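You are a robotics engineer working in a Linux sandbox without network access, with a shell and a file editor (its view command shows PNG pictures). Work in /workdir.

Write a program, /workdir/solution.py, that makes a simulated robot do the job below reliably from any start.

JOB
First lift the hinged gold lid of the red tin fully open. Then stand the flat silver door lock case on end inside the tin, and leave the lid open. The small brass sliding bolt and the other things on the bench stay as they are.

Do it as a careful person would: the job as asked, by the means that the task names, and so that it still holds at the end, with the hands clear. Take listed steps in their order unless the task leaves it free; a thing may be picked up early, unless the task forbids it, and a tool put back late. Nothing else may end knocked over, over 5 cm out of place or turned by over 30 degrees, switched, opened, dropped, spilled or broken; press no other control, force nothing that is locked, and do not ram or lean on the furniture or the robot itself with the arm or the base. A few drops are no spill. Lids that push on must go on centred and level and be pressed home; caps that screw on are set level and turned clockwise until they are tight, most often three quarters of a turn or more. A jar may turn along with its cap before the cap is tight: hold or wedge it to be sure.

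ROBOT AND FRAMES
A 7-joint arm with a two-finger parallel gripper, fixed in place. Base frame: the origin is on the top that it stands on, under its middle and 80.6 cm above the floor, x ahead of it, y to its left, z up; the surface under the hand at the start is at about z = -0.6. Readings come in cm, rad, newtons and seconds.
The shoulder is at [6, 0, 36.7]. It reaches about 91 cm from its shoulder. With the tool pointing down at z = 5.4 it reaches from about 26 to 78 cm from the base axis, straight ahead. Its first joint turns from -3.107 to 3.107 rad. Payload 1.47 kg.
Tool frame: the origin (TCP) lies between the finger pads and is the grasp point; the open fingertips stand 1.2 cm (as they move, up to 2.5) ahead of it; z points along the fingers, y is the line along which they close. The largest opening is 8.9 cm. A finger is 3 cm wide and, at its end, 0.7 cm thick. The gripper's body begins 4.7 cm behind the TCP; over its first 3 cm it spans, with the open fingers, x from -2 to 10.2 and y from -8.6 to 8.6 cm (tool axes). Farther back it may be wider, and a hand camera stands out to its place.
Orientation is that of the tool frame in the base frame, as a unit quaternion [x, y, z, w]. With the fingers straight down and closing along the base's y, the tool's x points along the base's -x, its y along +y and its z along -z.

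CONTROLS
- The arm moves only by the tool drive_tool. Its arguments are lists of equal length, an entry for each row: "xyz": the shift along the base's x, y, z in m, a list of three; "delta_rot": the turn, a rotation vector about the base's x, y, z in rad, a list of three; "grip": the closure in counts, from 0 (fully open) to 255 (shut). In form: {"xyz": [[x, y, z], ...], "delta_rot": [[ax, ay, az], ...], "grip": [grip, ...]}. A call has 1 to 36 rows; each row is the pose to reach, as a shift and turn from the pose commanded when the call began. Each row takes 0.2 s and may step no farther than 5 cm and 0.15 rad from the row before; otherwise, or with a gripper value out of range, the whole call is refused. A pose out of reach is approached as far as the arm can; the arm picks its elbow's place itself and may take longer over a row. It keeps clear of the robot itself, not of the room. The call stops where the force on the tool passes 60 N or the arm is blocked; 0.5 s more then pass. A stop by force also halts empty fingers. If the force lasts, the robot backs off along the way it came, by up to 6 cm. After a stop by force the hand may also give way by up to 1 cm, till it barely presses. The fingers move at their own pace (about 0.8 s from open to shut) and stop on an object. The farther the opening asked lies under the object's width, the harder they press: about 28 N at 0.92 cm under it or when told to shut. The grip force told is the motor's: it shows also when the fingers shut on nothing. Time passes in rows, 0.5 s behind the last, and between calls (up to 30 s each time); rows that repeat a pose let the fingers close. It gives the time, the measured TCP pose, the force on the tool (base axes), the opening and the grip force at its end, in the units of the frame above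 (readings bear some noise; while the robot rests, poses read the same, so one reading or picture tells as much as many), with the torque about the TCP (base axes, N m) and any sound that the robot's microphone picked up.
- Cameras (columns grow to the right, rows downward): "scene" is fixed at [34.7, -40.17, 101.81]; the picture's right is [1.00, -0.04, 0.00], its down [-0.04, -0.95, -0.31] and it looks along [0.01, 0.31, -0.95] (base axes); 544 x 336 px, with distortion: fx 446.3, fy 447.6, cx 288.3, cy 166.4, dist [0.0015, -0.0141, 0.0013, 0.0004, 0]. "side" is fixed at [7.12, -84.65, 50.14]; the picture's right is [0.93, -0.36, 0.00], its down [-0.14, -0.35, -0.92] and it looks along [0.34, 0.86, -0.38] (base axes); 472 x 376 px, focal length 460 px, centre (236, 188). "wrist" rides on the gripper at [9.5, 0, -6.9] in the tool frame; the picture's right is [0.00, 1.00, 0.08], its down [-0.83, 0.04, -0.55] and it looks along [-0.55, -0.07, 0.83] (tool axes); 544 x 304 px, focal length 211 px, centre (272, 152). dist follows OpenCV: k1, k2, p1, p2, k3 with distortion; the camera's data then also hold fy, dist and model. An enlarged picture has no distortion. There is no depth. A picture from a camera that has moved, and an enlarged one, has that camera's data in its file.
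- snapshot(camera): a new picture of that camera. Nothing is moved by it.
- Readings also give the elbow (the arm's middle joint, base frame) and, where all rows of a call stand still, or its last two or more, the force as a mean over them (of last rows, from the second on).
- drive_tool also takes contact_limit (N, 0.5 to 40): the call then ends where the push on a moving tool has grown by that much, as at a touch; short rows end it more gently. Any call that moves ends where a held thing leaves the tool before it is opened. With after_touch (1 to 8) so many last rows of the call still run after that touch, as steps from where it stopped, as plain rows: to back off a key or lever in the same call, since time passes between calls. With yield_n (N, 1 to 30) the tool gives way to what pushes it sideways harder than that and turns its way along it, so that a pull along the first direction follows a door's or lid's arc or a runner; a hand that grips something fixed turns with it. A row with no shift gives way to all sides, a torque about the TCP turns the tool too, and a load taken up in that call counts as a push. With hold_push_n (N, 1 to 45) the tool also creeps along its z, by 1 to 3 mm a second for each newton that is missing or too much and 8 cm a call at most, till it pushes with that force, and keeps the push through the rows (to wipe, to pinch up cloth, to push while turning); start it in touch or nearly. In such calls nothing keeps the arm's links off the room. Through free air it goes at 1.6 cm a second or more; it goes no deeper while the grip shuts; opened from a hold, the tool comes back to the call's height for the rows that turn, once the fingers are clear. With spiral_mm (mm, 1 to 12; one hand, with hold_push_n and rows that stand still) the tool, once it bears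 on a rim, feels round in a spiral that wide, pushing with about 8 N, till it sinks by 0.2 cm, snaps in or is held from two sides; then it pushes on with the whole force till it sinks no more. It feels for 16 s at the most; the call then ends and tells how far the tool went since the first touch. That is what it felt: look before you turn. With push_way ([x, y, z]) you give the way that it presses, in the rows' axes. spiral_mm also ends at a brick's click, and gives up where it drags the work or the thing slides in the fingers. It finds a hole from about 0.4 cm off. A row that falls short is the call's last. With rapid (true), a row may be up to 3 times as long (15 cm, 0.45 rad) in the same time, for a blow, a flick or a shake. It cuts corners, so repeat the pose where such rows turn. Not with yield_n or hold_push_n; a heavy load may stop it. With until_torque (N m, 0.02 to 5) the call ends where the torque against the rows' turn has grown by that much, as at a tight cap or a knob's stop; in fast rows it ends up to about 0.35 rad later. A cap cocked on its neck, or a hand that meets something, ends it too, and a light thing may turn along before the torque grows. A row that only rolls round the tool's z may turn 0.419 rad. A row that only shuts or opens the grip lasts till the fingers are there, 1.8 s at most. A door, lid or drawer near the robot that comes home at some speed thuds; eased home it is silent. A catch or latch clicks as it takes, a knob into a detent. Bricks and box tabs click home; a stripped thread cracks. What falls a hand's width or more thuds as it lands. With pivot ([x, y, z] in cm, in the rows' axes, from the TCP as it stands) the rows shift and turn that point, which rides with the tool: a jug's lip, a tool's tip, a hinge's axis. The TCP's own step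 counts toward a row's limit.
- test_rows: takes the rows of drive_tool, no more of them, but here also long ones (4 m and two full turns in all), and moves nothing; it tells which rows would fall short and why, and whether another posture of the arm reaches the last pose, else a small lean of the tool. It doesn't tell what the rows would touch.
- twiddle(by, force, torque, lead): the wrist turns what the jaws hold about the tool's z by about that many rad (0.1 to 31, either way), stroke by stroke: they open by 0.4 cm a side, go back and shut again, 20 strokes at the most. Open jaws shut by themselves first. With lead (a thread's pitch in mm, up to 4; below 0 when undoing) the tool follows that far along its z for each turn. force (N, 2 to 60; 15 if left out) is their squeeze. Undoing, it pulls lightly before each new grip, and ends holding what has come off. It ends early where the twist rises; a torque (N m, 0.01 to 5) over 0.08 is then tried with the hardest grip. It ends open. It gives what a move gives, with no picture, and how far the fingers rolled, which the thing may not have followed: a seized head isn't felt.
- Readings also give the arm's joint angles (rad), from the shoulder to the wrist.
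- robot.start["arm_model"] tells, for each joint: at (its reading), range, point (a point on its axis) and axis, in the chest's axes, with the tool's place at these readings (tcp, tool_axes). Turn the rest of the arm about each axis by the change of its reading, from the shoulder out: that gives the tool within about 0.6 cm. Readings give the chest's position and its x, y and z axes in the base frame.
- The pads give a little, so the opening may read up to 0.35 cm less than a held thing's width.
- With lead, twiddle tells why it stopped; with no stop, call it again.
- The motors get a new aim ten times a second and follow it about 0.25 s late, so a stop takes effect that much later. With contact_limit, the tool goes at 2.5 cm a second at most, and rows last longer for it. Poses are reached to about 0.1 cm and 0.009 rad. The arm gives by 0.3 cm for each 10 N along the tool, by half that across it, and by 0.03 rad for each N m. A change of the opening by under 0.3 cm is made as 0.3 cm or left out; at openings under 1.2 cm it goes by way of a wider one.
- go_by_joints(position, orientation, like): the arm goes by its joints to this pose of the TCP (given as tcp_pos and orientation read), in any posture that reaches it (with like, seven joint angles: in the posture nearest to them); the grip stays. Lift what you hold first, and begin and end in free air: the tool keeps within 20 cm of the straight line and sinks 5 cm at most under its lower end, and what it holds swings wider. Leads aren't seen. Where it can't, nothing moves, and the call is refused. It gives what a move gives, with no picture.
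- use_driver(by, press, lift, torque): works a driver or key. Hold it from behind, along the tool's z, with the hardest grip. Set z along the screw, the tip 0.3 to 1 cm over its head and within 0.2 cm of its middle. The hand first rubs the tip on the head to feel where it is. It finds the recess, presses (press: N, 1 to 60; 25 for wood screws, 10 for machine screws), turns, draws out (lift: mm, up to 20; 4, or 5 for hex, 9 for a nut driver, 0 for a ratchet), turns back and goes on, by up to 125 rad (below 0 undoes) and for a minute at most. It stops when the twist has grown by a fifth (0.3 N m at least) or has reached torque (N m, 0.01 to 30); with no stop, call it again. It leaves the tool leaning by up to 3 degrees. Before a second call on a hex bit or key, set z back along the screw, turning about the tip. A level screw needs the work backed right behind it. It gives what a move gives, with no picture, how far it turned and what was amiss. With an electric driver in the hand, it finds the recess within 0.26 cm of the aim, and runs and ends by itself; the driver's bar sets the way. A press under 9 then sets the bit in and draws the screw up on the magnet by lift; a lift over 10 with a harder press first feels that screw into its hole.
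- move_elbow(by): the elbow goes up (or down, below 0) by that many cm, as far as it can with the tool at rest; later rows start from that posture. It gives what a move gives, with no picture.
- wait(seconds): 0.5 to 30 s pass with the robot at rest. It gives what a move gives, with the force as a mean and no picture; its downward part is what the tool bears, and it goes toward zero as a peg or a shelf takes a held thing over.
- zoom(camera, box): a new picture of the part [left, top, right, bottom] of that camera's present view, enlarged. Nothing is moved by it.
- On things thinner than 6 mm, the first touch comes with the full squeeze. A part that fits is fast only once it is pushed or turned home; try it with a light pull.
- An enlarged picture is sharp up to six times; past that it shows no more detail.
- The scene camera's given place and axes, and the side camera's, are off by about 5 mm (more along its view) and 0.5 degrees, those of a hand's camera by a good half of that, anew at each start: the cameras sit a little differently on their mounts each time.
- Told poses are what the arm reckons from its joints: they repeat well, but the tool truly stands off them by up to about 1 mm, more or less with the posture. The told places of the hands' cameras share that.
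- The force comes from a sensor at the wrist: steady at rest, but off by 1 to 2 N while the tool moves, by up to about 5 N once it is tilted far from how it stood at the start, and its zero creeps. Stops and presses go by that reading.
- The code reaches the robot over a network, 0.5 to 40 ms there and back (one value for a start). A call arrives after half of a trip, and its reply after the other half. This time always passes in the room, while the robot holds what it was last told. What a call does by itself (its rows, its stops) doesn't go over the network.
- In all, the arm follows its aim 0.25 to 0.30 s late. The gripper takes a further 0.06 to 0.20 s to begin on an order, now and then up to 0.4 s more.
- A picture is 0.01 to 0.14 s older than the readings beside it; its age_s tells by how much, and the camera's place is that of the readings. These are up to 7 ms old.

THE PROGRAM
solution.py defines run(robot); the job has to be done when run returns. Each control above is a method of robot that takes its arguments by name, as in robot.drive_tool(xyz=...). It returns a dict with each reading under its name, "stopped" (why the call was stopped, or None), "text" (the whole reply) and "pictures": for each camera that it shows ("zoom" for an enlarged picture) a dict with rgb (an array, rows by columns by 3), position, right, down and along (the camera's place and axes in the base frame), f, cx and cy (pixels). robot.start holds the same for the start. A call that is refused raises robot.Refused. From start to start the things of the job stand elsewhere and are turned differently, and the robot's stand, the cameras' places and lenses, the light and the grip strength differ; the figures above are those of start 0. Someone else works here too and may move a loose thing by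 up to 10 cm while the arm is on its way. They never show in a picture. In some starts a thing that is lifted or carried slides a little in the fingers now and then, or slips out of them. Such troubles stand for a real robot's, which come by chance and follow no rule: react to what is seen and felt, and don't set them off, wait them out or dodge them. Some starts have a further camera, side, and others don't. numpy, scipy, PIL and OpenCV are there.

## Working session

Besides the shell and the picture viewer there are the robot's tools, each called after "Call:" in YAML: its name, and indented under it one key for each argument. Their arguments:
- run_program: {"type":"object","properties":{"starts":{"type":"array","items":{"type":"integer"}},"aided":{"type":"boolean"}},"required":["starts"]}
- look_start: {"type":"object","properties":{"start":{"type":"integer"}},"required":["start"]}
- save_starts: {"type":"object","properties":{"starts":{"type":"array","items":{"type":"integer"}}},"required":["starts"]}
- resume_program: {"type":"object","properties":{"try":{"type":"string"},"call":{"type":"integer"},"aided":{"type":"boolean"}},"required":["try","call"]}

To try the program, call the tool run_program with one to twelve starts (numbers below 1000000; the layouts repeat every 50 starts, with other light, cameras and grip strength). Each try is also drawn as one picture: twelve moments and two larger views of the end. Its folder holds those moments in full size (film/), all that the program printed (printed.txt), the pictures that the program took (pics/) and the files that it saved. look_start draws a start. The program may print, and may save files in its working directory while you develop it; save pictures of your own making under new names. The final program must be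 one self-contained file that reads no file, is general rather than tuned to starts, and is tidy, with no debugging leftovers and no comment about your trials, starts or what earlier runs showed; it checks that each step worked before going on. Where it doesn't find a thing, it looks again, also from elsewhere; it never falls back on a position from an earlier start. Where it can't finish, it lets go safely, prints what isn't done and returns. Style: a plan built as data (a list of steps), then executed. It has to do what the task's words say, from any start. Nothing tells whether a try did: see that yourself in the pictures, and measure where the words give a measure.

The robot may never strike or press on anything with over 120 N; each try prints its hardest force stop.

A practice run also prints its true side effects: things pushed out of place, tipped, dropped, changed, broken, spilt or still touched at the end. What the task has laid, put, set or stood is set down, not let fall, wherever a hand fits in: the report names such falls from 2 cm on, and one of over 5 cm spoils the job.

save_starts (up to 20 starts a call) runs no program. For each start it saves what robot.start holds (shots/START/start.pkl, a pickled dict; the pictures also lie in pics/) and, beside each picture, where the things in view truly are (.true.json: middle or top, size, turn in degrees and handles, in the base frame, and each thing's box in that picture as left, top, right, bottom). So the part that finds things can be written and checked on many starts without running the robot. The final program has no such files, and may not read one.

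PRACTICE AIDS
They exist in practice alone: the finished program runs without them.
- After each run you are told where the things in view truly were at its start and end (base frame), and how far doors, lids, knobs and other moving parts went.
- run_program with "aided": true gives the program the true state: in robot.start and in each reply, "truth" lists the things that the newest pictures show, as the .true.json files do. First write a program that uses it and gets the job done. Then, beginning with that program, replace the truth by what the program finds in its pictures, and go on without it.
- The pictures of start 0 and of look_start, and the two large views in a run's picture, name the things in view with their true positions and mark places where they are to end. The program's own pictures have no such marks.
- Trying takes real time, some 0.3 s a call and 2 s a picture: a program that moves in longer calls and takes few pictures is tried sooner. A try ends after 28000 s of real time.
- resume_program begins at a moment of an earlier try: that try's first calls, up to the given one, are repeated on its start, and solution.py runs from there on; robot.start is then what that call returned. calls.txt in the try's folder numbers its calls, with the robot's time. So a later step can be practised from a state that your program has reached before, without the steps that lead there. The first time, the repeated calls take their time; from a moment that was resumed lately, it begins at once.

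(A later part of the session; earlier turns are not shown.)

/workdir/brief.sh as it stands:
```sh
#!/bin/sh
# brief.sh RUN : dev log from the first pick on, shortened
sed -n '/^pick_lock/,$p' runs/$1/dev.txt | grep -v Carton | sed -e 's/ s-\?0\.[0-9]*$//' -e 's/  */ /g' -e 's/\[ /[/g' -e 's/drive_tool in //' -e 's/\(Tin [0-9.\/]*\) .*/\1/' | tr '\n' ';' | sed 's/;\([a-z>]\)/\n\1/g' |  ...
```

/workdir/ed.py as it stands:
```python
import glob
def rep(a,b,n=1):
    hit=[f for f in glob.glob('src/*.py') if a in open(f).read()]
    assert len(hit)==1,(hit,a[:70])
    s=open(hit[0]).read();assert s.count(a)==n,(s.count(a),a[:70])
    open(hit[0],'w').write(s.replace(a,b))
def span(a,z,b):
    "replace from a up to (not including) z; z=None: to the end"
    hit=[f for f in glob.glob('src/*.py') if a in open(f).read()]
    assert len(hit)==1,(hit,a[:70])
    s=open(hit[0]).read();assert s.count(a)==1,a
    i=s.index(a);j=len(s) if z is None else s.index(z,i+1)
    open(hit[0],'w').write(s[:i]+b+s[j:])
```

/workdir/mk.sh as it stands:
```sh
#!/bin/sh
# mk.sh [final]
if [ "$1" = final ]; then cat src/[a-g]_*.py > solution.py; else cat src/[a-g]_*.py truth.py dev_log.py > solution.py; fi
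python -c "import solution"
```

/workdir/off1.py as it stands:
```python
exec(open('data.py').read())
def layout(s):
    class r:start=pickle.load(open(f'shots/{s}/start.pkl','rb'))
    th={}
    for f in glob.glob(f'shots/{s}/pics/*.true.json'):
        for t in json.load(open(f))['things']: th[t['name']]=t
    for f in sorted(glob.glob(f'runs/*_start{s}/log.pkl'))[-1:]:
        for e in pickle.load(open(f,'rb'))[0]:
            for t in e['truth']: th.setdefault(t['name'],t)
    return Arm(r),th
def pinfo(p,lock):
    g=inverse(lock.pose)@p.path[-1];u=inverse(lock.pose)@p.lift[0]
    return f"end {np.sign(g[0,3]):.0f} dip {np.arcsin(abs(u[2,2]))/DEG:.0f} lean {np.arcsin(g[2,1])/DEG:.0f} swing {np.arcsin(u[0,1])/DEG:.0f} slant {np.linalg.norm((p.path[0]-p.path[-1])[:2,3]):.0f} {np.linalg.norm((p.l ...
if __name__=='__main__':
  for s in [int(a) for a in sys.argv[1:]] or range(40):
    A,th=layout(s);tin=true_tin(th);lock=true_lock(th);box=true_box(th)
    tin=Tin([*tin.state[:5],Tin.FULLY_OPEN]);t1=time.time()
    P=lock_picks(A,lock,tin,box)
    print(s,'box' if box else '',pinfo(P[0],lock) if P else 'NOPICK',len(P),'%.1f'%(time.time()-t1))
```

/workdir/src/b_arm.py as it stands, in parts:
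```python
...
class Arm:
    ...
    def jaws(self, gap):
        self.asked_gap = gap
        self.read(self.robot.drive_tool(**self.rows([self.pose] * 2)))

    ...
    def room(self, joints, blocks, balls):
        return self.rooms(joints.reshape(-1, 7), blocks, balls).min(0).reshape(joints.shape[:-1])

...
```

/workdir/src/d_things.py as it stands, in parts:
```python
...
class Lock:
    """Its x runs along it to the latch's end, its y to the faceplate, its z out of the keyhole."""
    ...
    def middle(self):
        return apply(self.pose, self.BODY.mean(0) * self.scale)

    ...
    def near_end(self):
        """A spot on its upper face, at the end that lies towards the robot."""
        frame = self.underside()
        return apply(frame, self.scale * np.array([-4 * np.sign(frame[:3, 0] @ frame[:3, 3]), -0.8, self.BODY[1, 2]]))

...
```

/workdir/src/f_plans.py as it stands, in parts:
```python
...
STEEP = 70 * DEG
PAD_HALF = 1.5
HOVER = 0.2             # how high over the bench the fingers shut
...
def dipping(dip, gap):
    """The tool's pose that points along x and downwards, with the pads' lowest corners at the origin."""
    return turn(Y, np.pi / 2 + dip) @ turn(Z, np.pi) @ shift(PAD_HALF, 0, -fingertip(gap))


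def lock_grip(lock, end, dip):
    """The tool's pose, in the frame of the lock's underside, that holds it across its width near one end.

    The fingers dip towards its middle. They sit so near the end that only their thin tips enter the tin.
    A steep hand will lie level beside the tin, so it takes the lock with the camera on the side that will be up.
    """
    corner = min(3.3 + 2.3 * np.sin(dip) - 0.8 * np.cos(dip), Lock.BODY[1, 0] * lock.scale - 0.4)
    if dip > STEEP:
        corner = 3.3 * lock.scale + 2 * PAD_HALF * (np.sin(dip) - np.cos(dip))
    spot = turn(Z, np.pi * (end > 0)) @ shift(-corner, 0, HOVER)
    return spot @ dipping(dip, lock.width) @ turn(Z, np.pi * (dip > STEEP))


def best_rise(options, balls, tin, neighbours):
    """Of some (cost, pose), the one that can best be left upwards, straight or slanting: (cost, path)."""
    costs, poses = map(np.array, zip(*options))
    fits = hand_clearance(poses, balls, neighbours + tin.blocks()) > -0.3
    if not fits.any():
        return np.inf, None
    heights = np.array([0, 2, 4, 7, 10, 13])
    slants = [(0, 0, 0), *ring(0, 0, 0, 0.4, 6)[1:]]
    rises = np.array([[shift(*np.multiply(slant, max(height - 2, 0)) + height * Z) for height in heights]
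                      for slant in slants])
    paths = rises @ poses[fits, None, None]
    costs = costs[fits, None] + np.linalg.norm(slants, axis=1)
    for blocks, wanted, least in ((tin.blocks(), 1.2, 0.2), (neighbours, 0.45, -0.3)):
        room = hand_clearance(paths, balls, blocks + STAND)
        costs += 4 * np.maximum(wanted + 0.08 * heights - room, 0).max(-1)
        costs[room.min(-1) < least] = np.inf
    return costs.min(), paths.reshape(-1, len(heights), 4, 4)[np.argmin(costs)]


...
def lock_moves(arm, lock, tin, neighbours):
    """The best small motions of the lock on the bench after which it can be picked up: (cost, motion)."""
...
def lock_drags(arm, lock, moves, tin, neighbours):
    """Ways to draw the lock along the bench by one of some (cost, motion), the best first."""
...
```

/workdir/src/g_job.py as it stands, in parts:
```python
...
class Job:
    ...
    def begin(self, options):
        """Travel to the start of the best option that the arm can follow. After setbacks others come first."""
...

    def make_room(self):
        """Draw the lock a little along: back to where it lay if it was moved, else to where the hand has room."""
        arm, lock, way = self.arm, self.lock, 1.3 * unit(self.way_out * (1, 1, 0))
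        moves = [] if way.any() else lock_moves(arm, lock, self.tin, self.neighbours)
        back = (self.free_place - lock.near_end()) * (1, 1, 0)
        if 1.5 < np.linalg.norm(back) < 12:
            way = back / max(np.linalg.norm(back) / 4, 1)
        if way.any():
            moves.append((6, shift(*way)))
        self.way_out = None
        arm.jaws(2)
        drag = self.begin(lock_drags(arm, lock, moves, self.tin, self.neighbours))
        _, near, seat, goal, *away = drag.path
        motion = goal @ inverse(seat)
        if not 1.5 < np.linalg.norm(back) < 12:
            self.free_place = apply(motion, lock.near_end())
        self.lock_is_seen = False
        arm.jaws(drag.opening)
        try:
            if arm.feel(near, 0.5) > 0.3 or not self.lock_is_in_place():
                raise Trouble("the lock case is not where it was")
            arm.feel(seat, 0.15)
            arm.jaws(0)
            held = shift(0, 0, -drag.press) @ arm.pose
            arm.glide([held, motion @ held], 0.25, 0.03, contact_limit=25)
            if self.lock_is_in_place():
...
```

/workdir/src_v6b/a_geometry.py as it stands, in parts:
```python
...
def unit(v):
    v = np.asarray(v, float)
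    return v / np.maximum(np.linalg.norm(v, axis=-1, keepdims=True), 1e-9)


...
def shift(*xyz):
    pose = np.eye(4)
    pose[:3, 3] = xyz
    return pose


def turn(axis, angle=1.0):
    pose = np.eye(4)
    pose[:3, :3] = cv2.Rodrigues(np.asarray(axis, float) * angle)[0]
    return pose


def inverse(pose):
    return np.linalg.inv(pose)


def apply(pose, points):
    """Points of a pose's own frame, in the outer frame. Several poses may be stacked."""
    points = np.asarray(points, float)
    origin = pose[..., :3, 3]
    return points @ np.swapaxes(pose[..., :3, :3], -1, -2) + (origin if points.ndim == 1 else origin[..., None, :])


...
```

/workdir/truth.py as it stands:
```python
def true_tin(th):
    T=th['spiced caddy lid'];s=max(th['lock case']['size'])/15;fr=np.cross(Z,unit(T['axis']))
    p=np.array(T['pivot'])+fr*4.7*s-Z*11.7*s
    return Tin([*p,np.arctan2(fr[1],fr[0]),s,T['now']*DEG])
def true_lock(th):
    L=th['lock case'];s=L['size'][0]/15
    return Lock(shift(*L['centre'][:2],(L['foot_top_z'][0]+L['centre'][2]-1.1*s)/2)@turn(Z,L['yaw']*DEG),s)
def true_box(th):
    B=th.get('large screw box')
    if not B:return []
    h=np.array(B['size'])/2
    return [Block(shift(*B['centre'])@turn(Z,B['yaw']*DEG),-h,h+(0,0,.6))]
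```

```bash
cd /workdir; for s in 46 96 146; do echo == $s; ./brief.sh 044_start$s 800; done
```

```text
== 46
pick_lock #84 142s
>> Could not pick up the lock case: there is no room for the hand
make_room #85 145s; drag c23.5 open 2.1 [0.5 0.31 -0.81] -0.59 [0. 0. 4.]; [16] Lock 0.01/17 [-0.16 -0.02 0.04 0. -0. 0. ] err [-2.16 2.33 0.14]
>> Could not make room beside the lock case: the lock case is not where it was
find_lock #98 178s; [17] Lock 0.46/67 [45.99 -50.64 -0.54 5.36 0.93] err [-0.01 -0.04 0.08]; [18] Lock 0.36/114 [46. -50.63 -0.53 5.36 0.93] err [0. -0.03 0.09]
pick_lock #111 200s
>> Could not pick up the lock case: there is no room for the hand
make_room #112 203s; drag c32.2 open 0.0 [-0.06 0.34 -0.94] 0.0 [0. 0. 4.]; gap 0.0; [19] Lock 0.36/28 [0.05 0.03 -0.02 -0. 0. 0.01] err [0.06 -0.05 0.08]; stop#123 row 26: TOUCH [43.15, -47.67, 3.72] [-0.4, 0.2, 0.0] [-0.04, -0.07, -0.03]; stop#124 row 4: TOUCH [43.1, -47.62, 3.72] [-0.7, 0.3, 0.9] [-0.04, -0.08, -0.05]; left 0.62; gap 0.0; [20] Lock 0.19/14 [-0.13 -0.31 -0.02 0. -0. 0. ] err [1.37 -1.71 0.07]; gap 0.0
find_lock #130 256s; [21] Lock 0.47/66 [44.09 -48.66 -0.56 5.36 0.93] err [0.09 0.04 0.06]; [22] Lock 0.41/124 [44.1 -48.65 -0.54 5.36 0.93] err [0.1 0.05 0.09]
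pick_lock #143 275s
>> Could not pick up the lock case: there is no room for the hand
make_room #144 278s; drag c22.6 open 2.1 [0.49 0.32 -0.81] -0.59 [0. 0. 4.]; [23] Lock 0.40/17 [-0.11 0.04 0.02 -0. 0. -0. ] err [0.07 0.17 0.11]; gap 0.67; stop#157 row 6: the held thing left the tool; the commanded pose is now the measured one [48.56, -54.39, 3.41] [-0.6, -0.1, 0.2] [0.01, -0.07, -0.04]; [24] Lock 0.08/4 [0.04 -0.07 -0.02 -0. 0. -0. ] err [0.07 0.28 0.06]
find_lock #161 320s; [25] Lock 0.48/67 [44.07 -49.03 -0.58 5.3 0.93] err [0.07 -0.03 0.04]; [26] Lock 0.41/118 [44.08 -49.03 -0.57 5.31 0.93] err [0.08 -0.03 0.06]
pick_lock #174 340s; end 1 dip 82 lean -14 swing -14 c20.8; [27] Lock 0.42/61 [-0.13 0.04 -0.01 -0. 0. -0.02] err [0.04 0.09 0.05]; [28] Lock 0.43/58 [-0.36 0.06 -0.08 -0. -0. -0.01] err [-0.08 0.3 -0.02]; stop#187 row 17: TOUCH [46.2, -52.99, 2.56] [-1.0, 0.1, 0.8] [-0.02, -0.11, -0.03]; stop#188 row 4: TOUCH [46.14, -52.94, 2.55] [-0.5, 0.1, 0.8] [-0.03, -0.02, -0.03]; left 0.66; [29] Lock 0.43/53 [-0.16 0.1 0.09 0. -0. -0.01] err [0.07 0.16 0.15]; stop#193 row 6: TOUCH [45.65, -53.33, 2.67] [-1.1, -0.7, -1.1] [0.07, -0.05, 0.0]; left 0.62; gap 4.87; [30] Lock 0.50/49 [0.56 -0.02 1.04 0.01 0.02 0. ] err [-0.05 0.33 -0.11]
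stand_lock #198 392s; c3.0 short 0.0 [-0.01 0.99 -0.12]; [31] Lock 0.52/47 [0.82 -0.01 1. 0.01 -0.03 0. ] err [-0.01 -0.03 -0.3 ]; c1.6 short 0.0 [-0. 0.99 -0.17]; [32] Lock 0.53/47 [0.79 -0.03 0.94 0.02 -0.03 0.01] err [0.05 0.02 -0.2 ]; [33] Tin 0.43/25; [34] Tin 0.50/56; stop#220 row 21: TOUCH [27.98, -42.63, 12.11] [0.0, -0.6, -3.3] [0.05, 0.02, -0.04]; stop#221 row 3: TOUCH [27.9, -42.67, 12.07] [-0.2, -0.7, -0.7] [0.0, -0.04, 0.0]; left 0.30
find_tin #226 474s; [36] Tin 0.49/213
find_lock #239 492s; [38] Lock 0.42/84 [1.46 0.53 -0.48 0.02 0.26 0.2 ] err [0.22 0.07 -0.05]
>> Done: the lid is open and the lock case stands in the tin.
end #251 509s;

== 96
pick_lock #84 148s
>> Could not pick up the lock case: there is no room for the hand
make_room #85 150s; drag c22.9 open 2.1 [0.49 0.32 -0.81] -0.59 [0. 0. 4.]; [16] Lock 0.43/26 [0.1 0.04 -0.02 0. 0. -0.01] err [-0.09 -0.04 0. ]; gap 0.76; [17] Lock 0.01/4 [-0.03 0.06 0.01 -0. -0. 0. ] err [0.35 0.58 0.03]
find_lock #102 196s; [18] Lock 0.54/67 [43.23 -48.9 -0.64 5.22 0.93] err [-0.17 -0. -0.01]; [19] Lock 0.43/116 [43.23 -48.91 -0.57 5.23 0.93] err [-0.17 -0.01 0.05]
pick_lock #115 218s; end 1 dip 82 lean -14 swing -14 c14.7; [20] Lock -0.02/61 [-0.14 0.24 0.08 0. 0. 0. ] err [-2.63 2.03 0.13]
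>> Could not pick up the lock case: the lock case is not where it was
find_lock #126 244s; [21] Lock 0.54/68 [45.83 -50.66 -0.69 5.26 0.93] err [-0.17 0.04 -0.07]; [22] Lock 0.45/115 [45.77 -50.63 -0.42 5.26 0.92] err [-0.23 0.07 0.19]
pick_lock #139 265s
>> Could not pick up the lock case: there is no room for the hand
make_room #140 268s; drag c19.0 open 2.1 [0.52 0.28 -0.81] -0.59 [0. 0. 4.]; [23] Lock 0.35/25 [0.08 -0.01 -0.05 -0. -0. -0. ] err [-0.2 0. 0.15]; gap 0.69; [24] Lock 0.08/20 [0.17 -0.02 -0.03 0. 0. 0. ] err [2.34 -1.89 0.16]
find_lock #157 311s; [25] Lock 0.54/65 [43.26 -48.87 -0.62 5.26 0.93] err [-0.24 0.03 0. ]; [26] Lock 0.47/114 [43.25 -48.89 -0.44 5.26 0.92] err [-0.25 0.01 0.18]
pick_lock #170 329s; end 1 dip 89 lean -14 swing -14 c19.7; [27] Lock 0.44/63 [-0.08 0.01 -0.1 -0. 0. -0.01] err [-0.28 0.08 0.07]; [28] Lock 0.40/62 [-0.1 0. -0.18 -0. 0. -0.01] err [-0.3 0.1 -0. ]; stop#183 row 18: TOUCH [45.31, -52.96, 2.53] [0.3, 0.2, -0.1] [-0.05, 0.04, -0.01]; stop#184 row 4: TOUCH [45.25, -53.0, 2.52] [0.0, 0.4, 1.2] [-0.04, 0.09, -0.02]; left 0.66; [29] Lock 0.46/56 [-0.01 0. -0.1 -0. -0. -0.01] err [-0.25 0.02 0.07]; stop#189 row 11: TOUCH [44.36, -53.38, 2.61] [-0.4, -0.5, 0.5] [0.04, -0.02, -0.01]; stop#190 row 4: TOUCH [44.35, -53.51, 2.71] [-0.8, -0.4, 1.9] [0.03, -0.02, -0.01]; left 0.66; gap 4.92; [30] Lock 0.49/51 [-0.2 -0.06 0.84 0. -0.01 -0. ] err [-0.17 -0.01 0.03]
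stand_lock #194 383s; c7.3 short 0.7 [-0.99 -0.14 -0.03]; [31] Lock 0.52/52 [-0.09 0.06 1.09 0.03 0.02 -0.01] err [-0.1 0. -0.16]; [32] Tin 0.35/15; [33] Tin 0.60/37
find_tin #214 451s; [35] Tin 0.44/211
find_lock #227 466s; [37] Lock 0.43/104 [-0.96 1.51 0.41 -0.02 -0.01 -0.26] err [-0.19 0.01 -0.18]
>> Done: the lid is open and the lock case stands in the tin.
end #239 485s;

== 146
pick_lock #84 140s
>> Could not pick up the lock case: there is no room for the hand
make_room #85 143s; drag c23.0 open 2.1 [0.5 0.31 -0.81] -0.59 [0. 0. 4.]; [16] Lock 0.03/18 [0.17 -0.35 -0.04 0. 0. -0.01] err [-1.15 3.81 0.22]
>> Could not make room beside the lock case: the lock case is not where it was
find_lock #98 176s; [17] Lock 0.51/65 [44.74 -52.56 -0.46 5.39 0.93] err [-0.06 0.04 0.16]; [18] Lock 0.45/79 [44.74 -52.56 -0.47 5.39 0.93] err [-0.06 0.04 0.15]
pick_lock #111 198s; end 1 dip 89 lean -14 swing -14 c17.0; [19] Lock 0.46/63 [-0.04 -0.07 -0.13 -0. 0. -0. ] err [-0.14 0.03 0.02]; [20] Lock 0.45/61 [0.01 -0.12 -0.11 -0. 0. -0. ] err [-0.15 -0.04 0.04]; stop#124 row 14: TOUCH [47.25, -56.43, 3.02] [0.1, -0.2, 0.2] [0.04, 0.02, 0.01]; stop#125 row 8: TOUCH [47.34, -56.42, 2.3] [0.1, -0.6, 1.1] [0.0, 0.01, 0.02]; stop#126 row 3: TOUCH [47.29, -56.32, 2.33] [-0.2, 0.3, 1.5] [-0.01, 0.0, 0.0]; left 0.49; [21] Lock 0.45/55 [-0.18 -0.07 -0.14 -0. -0. -0. ] err [-0.23 0.14 0.02]; stop#131 row 11: TOUCH [46.48, -57.11, 2.7] [-0.7, 0.6, 3.7] [0.17, -0.05, 0.05]; stop#132 row 3: TOUCH [46.4, -57.25, 2.82] [-0.7, 0.2, 2.5] [0.1, -0.08, 0.03]; left 0.97; gap 4.99; [22] Lock 0.44/51 [0.18 -0.08 1. 0.01 -0.07 -0.01] err [-0.24 0.29 -0.08]
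stand_lock #136 255s; c3.9 short 0.3 [-1. -0.01 -0.09]; [23] Lock 0.44/51 [-0.02 -0.07 0.95 0.02 -0.07 -0.02] err [-0.11 -0.22 -0.12]; [24] Tin 0.39/14; [25] Tin 0.64/42
find_tin #156 316s; [27] Tin 0.48/212
find_lock #169 331s; [29] Lock 0.47/103 [-0.95 1.58 -0.27 -0.26 -0.01 0.01] err [-0.17 -0.14 0.1 ]
>> Done: the lid is open and the lock case stands in the tin.
end #181 349s;
```

View /workdir/runs/044_start46/film.png

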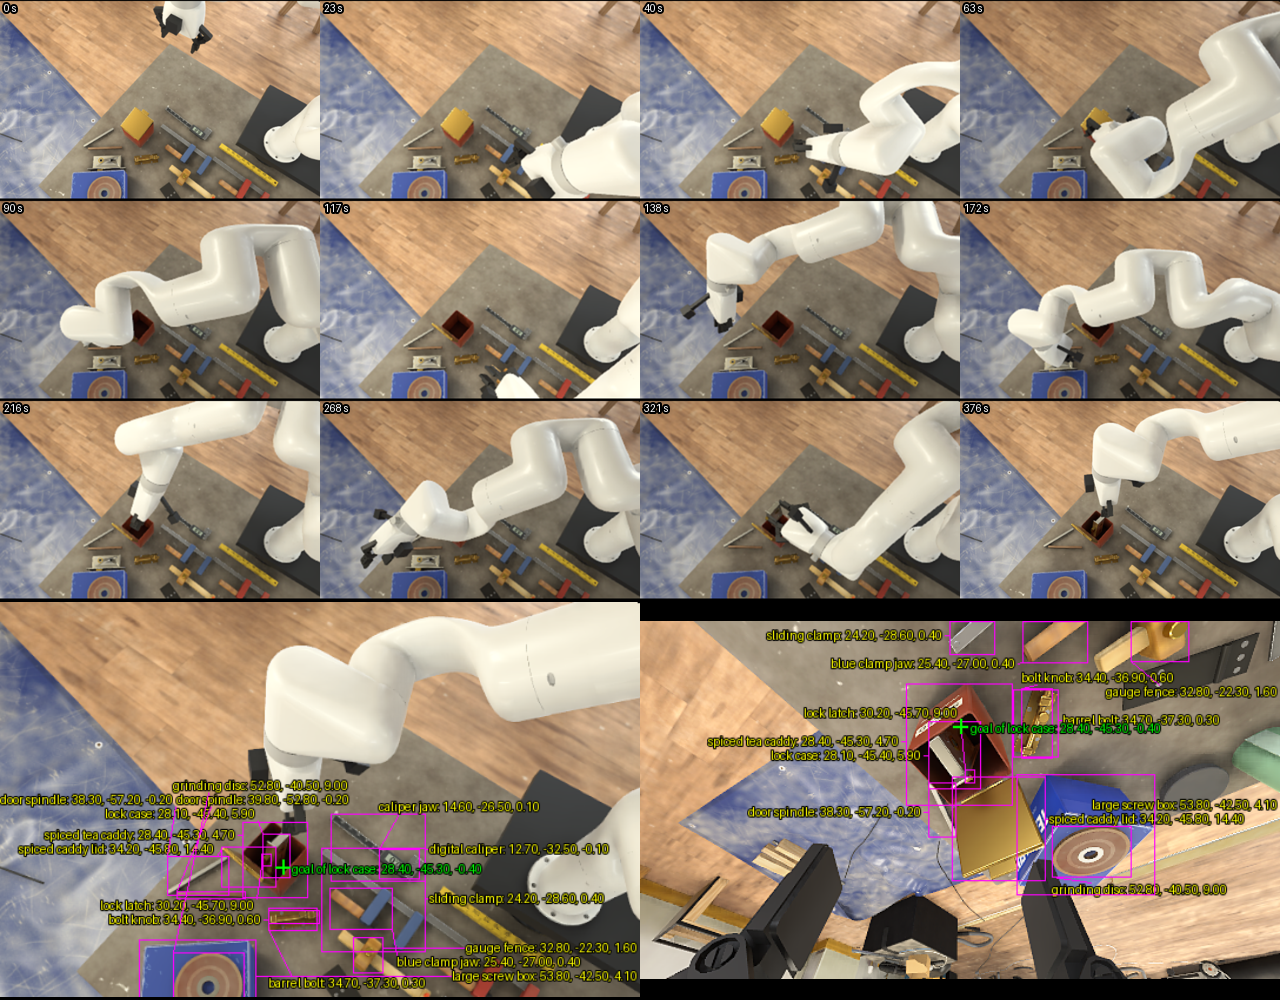

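```bash
cd /workdir && cat > e5.py <<'E'
from ed import *
span('def lock_grip(','def best_rise(','''def lock_grip(lock, end, dip):
    """The tool's pose, in the frame of the lock's underside, that holds it across its width near one end.

    The fingers dip towards its middle. They sit so near the end that only their thin tips enter the tin,
    and clear of the latch. A steep hand will lie level beside the tin, so it has its camera on the other side.
    """
    corner = min(3.3 + 2.3 * np.sin(dip) - 0.8 * np.cos(dip), Lock.BODY[1, 0] * lock.scale - 0.4)
    if dip > STEEP:
        corner = 3.3 * lock.scale + 2 * PAD_HALF * (np.sin(dip) - np.cos(dip))
    if end * lock.pose[2, 2] > 0:
        latch_end, _, latch_top = Lock.LATCH[1] * lock.scale
        overhang = min((latch_top - HOVER) * np.tan(dip), 2 * PAD_HALF * np.sin(dip))
        corner = max(corner, latch_end + 0.35 + overhang)
    spot = turn(Z, np.pi * (end > 0)) @ shift(-corner, 0, HOVER)
    return spot @ dipping(dip, lock.width) @ turn(Z, np.pi * (dip > STEEP))


''')
span("""    def make_room(self):""","""        self.lock_is_seen = False
        arm.jaws(drag.opening)""",'''    def make_room(self):
        """Draw the lock a little along: back if it was moved, off what the hand met, or to where the hand has room."""
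        arm, lock = self.arm, self.lock
        back = (self.free_place - lock.near_end()) * (1, 1, 0)
        was_moved = 1.5 < np.linalg.norm(back) < 12
        way = back / max(np.linalg.norm(back) / 4, 1) if was_moved else 1.3 * unit(self.way_out)
        moves = [(6, shift(*way))] if way.any() else []
        if not self.way_out.any():
            moves += lock_moves(arm, lock, self.tin, self.neighbours)
        self.way_out = None
        arm.jaws(2)
        drag = self.begin(lock_drags(arm, lock, moves, self.tin, self.neighbours))
        _, near, seat, goal, *away = drag.path
        motion = goal @ inverse(seat)
        if not was_moved:
            self.free_place = apply(motion, lock.near_end())
''')
E
python e5.py; ./mk.sh; python off1.py $(seq 0 49) 2>&1 | tail -52
```

```text
Still running in the background as job /tmp/bash_jobs.1000/0ed9e4b7f429 (pid 9851).
```

```bash
cat /tmp/bash_jobs.1000/0ed9e4b7f429/stdout | sed 's/ box//; s/slant//' | paste - - 
```

```text
0 end -1 dip 45 lean -8 swing 4  0 0 c5.5 49 17.1	1 end -1 dip 45 lean 0 swing 0  0 0 c3.3 61 15.7
2 end -1 dip 45 lean 0 swing 0  0 0 c4.4 67 15.9	3 end -1 dip 45 lean 0 swing 0  0 0 c4.4 60 16.1
4 end -1 dip 45 lean -6 swing 2  0 0 c5.5 63 15.9	5 end -1 dip 45 lean 0 swing 0  0 0 c3.2 65 17.0
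6 end -1 dip 45 lean 0 swing 0  0 0 c4.3 63 16.9	7 end -1 dip 45 lean 0 swing 0  0 0 c3.4 64 17.3
8 end -1 dip 45 lean 0 swing 0  0 0 c3.9 70 16.9	9 end -1 dip 45 lean 0 swing 0  0 0 c4.5 62 17.2
10 end 1 dip 60 lean 0 swing 0  0 0 c4.9 43 16.9	11 end -1 dip 45 lean -10 swing 6  0 0 c6.8 55 16.4
12 end -1 dip 55 lean -14 swing 14  0 0 c11.0 36 15.9	13 end -1 dip 45 lean 0 swing 0  0 0 c3.4 60 17.0
14 end -1 dip 45 lean 0 swing 0  0 0 c3.4 60 17.1	15 end -1 dip 45 lean -8 swing 4  0 0 c6.3 71 17.6
16 end -1 dip 45 lean 0 swing 0  0 0 c3.7 65 17.6	17 end -1 dip 45 lean 0 swing 0  0 0 c3.7 63 18.0
18 end -1 dip 45 lean 0 swing 0  0 0 c4.5 65 16.9	19 end -1 dip 45 lean -14 swing 8  0 0 c6.5 58 17.5
20 end 1 dip 89 lean -0 swing 0  0 0 c7.5 49 17.5	21 end -1 dip 55 lean -12 swing 8  0 0 c7.0 62 16.8
22 end -1 dip 45 lean -12 swing 6  0 0 c6.4 64 13.3	23 end -1 dip 45 lean 0 swing 0  0 0 c3.9 56 13.4
24 end -1 dip 45 lean 0 swing 0  0 0 c7.0 70 12.8	25 end -1 dip 45 lean 0 swing 0  0 0 c4.1 59 13.0
26 end -1 dip 45 lean 0 swing 0  0 0 c4.3 68 13.8	27 end -1 dip 50 lean -14 swing 10  0 0 c11.2 52 12.6
28 end 1 dip 75 lean -0 swing 0  0 0 c5.4 40 13.1	29 end -1 dip 45 lean 0 swing 0  0 0 c3.0 58 13.4
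30 end -1 dip 45 lean 0 swing 2  4 0 c4.1 54 13.5	31 end -1 dip 60 lean -14 swing 14  0 0 c13.2 18 4.9
32 end -1 dip 45 lean 0 swing 0  0 0 c3.6 58 13.8	33 end -1 dip 45 lean 0 swing 0  0 0 c4.2 57 13.0
34 end -1 dip 50 lean 0 swing 0  0 0 c7.8 63 15.0	35 end -1 dip 45 lean 0 swing 0  0 0 c4.0 35 15.3
36 end -1 dip 45 lean 0 swing 0  0 0 c4.4 61 15.7	37 end -1 dip 45 lean 0 swing 0  0 0 c4.3 44 13.7
38 end -1 dip 45 lean 0 swing 0  0 0 c4.5 65 15.5	39 end -1 dip 45 lean 0 swing -0  0 0 c4.3 67 15.2
40  end -1 dip 45 lean 0 swing 0  0 0 c3.2 64 16.6	41  end -1 dip 45 lean 0 swing 0  0 0 c4.4 57 17.0
42  end -1 dip 45 lean 0 swing 0  0 0 c4.2 72 16.2	43  end -1 dip 45 lean 0 swing 0  0 0 c3.5 65 16.7
44  end -1 dip 45 lean 0 swing -2  4 0 c4.1 47 16.4	45 end -1 dip 45 lean -12 swing 6  0 0 c6.8 60 16.4
46 NOPICK 0 0.0	47  end -1 dip 45 lean 0 swing 0  0 0 c3.1 61 14.9
48  end -1 dip 45 lean 0 swing -0  0 0 c3.3 71 16.1	49  end -1 dip 45 lean 0 swing 0  0 0 c4.5 65 15.7
```

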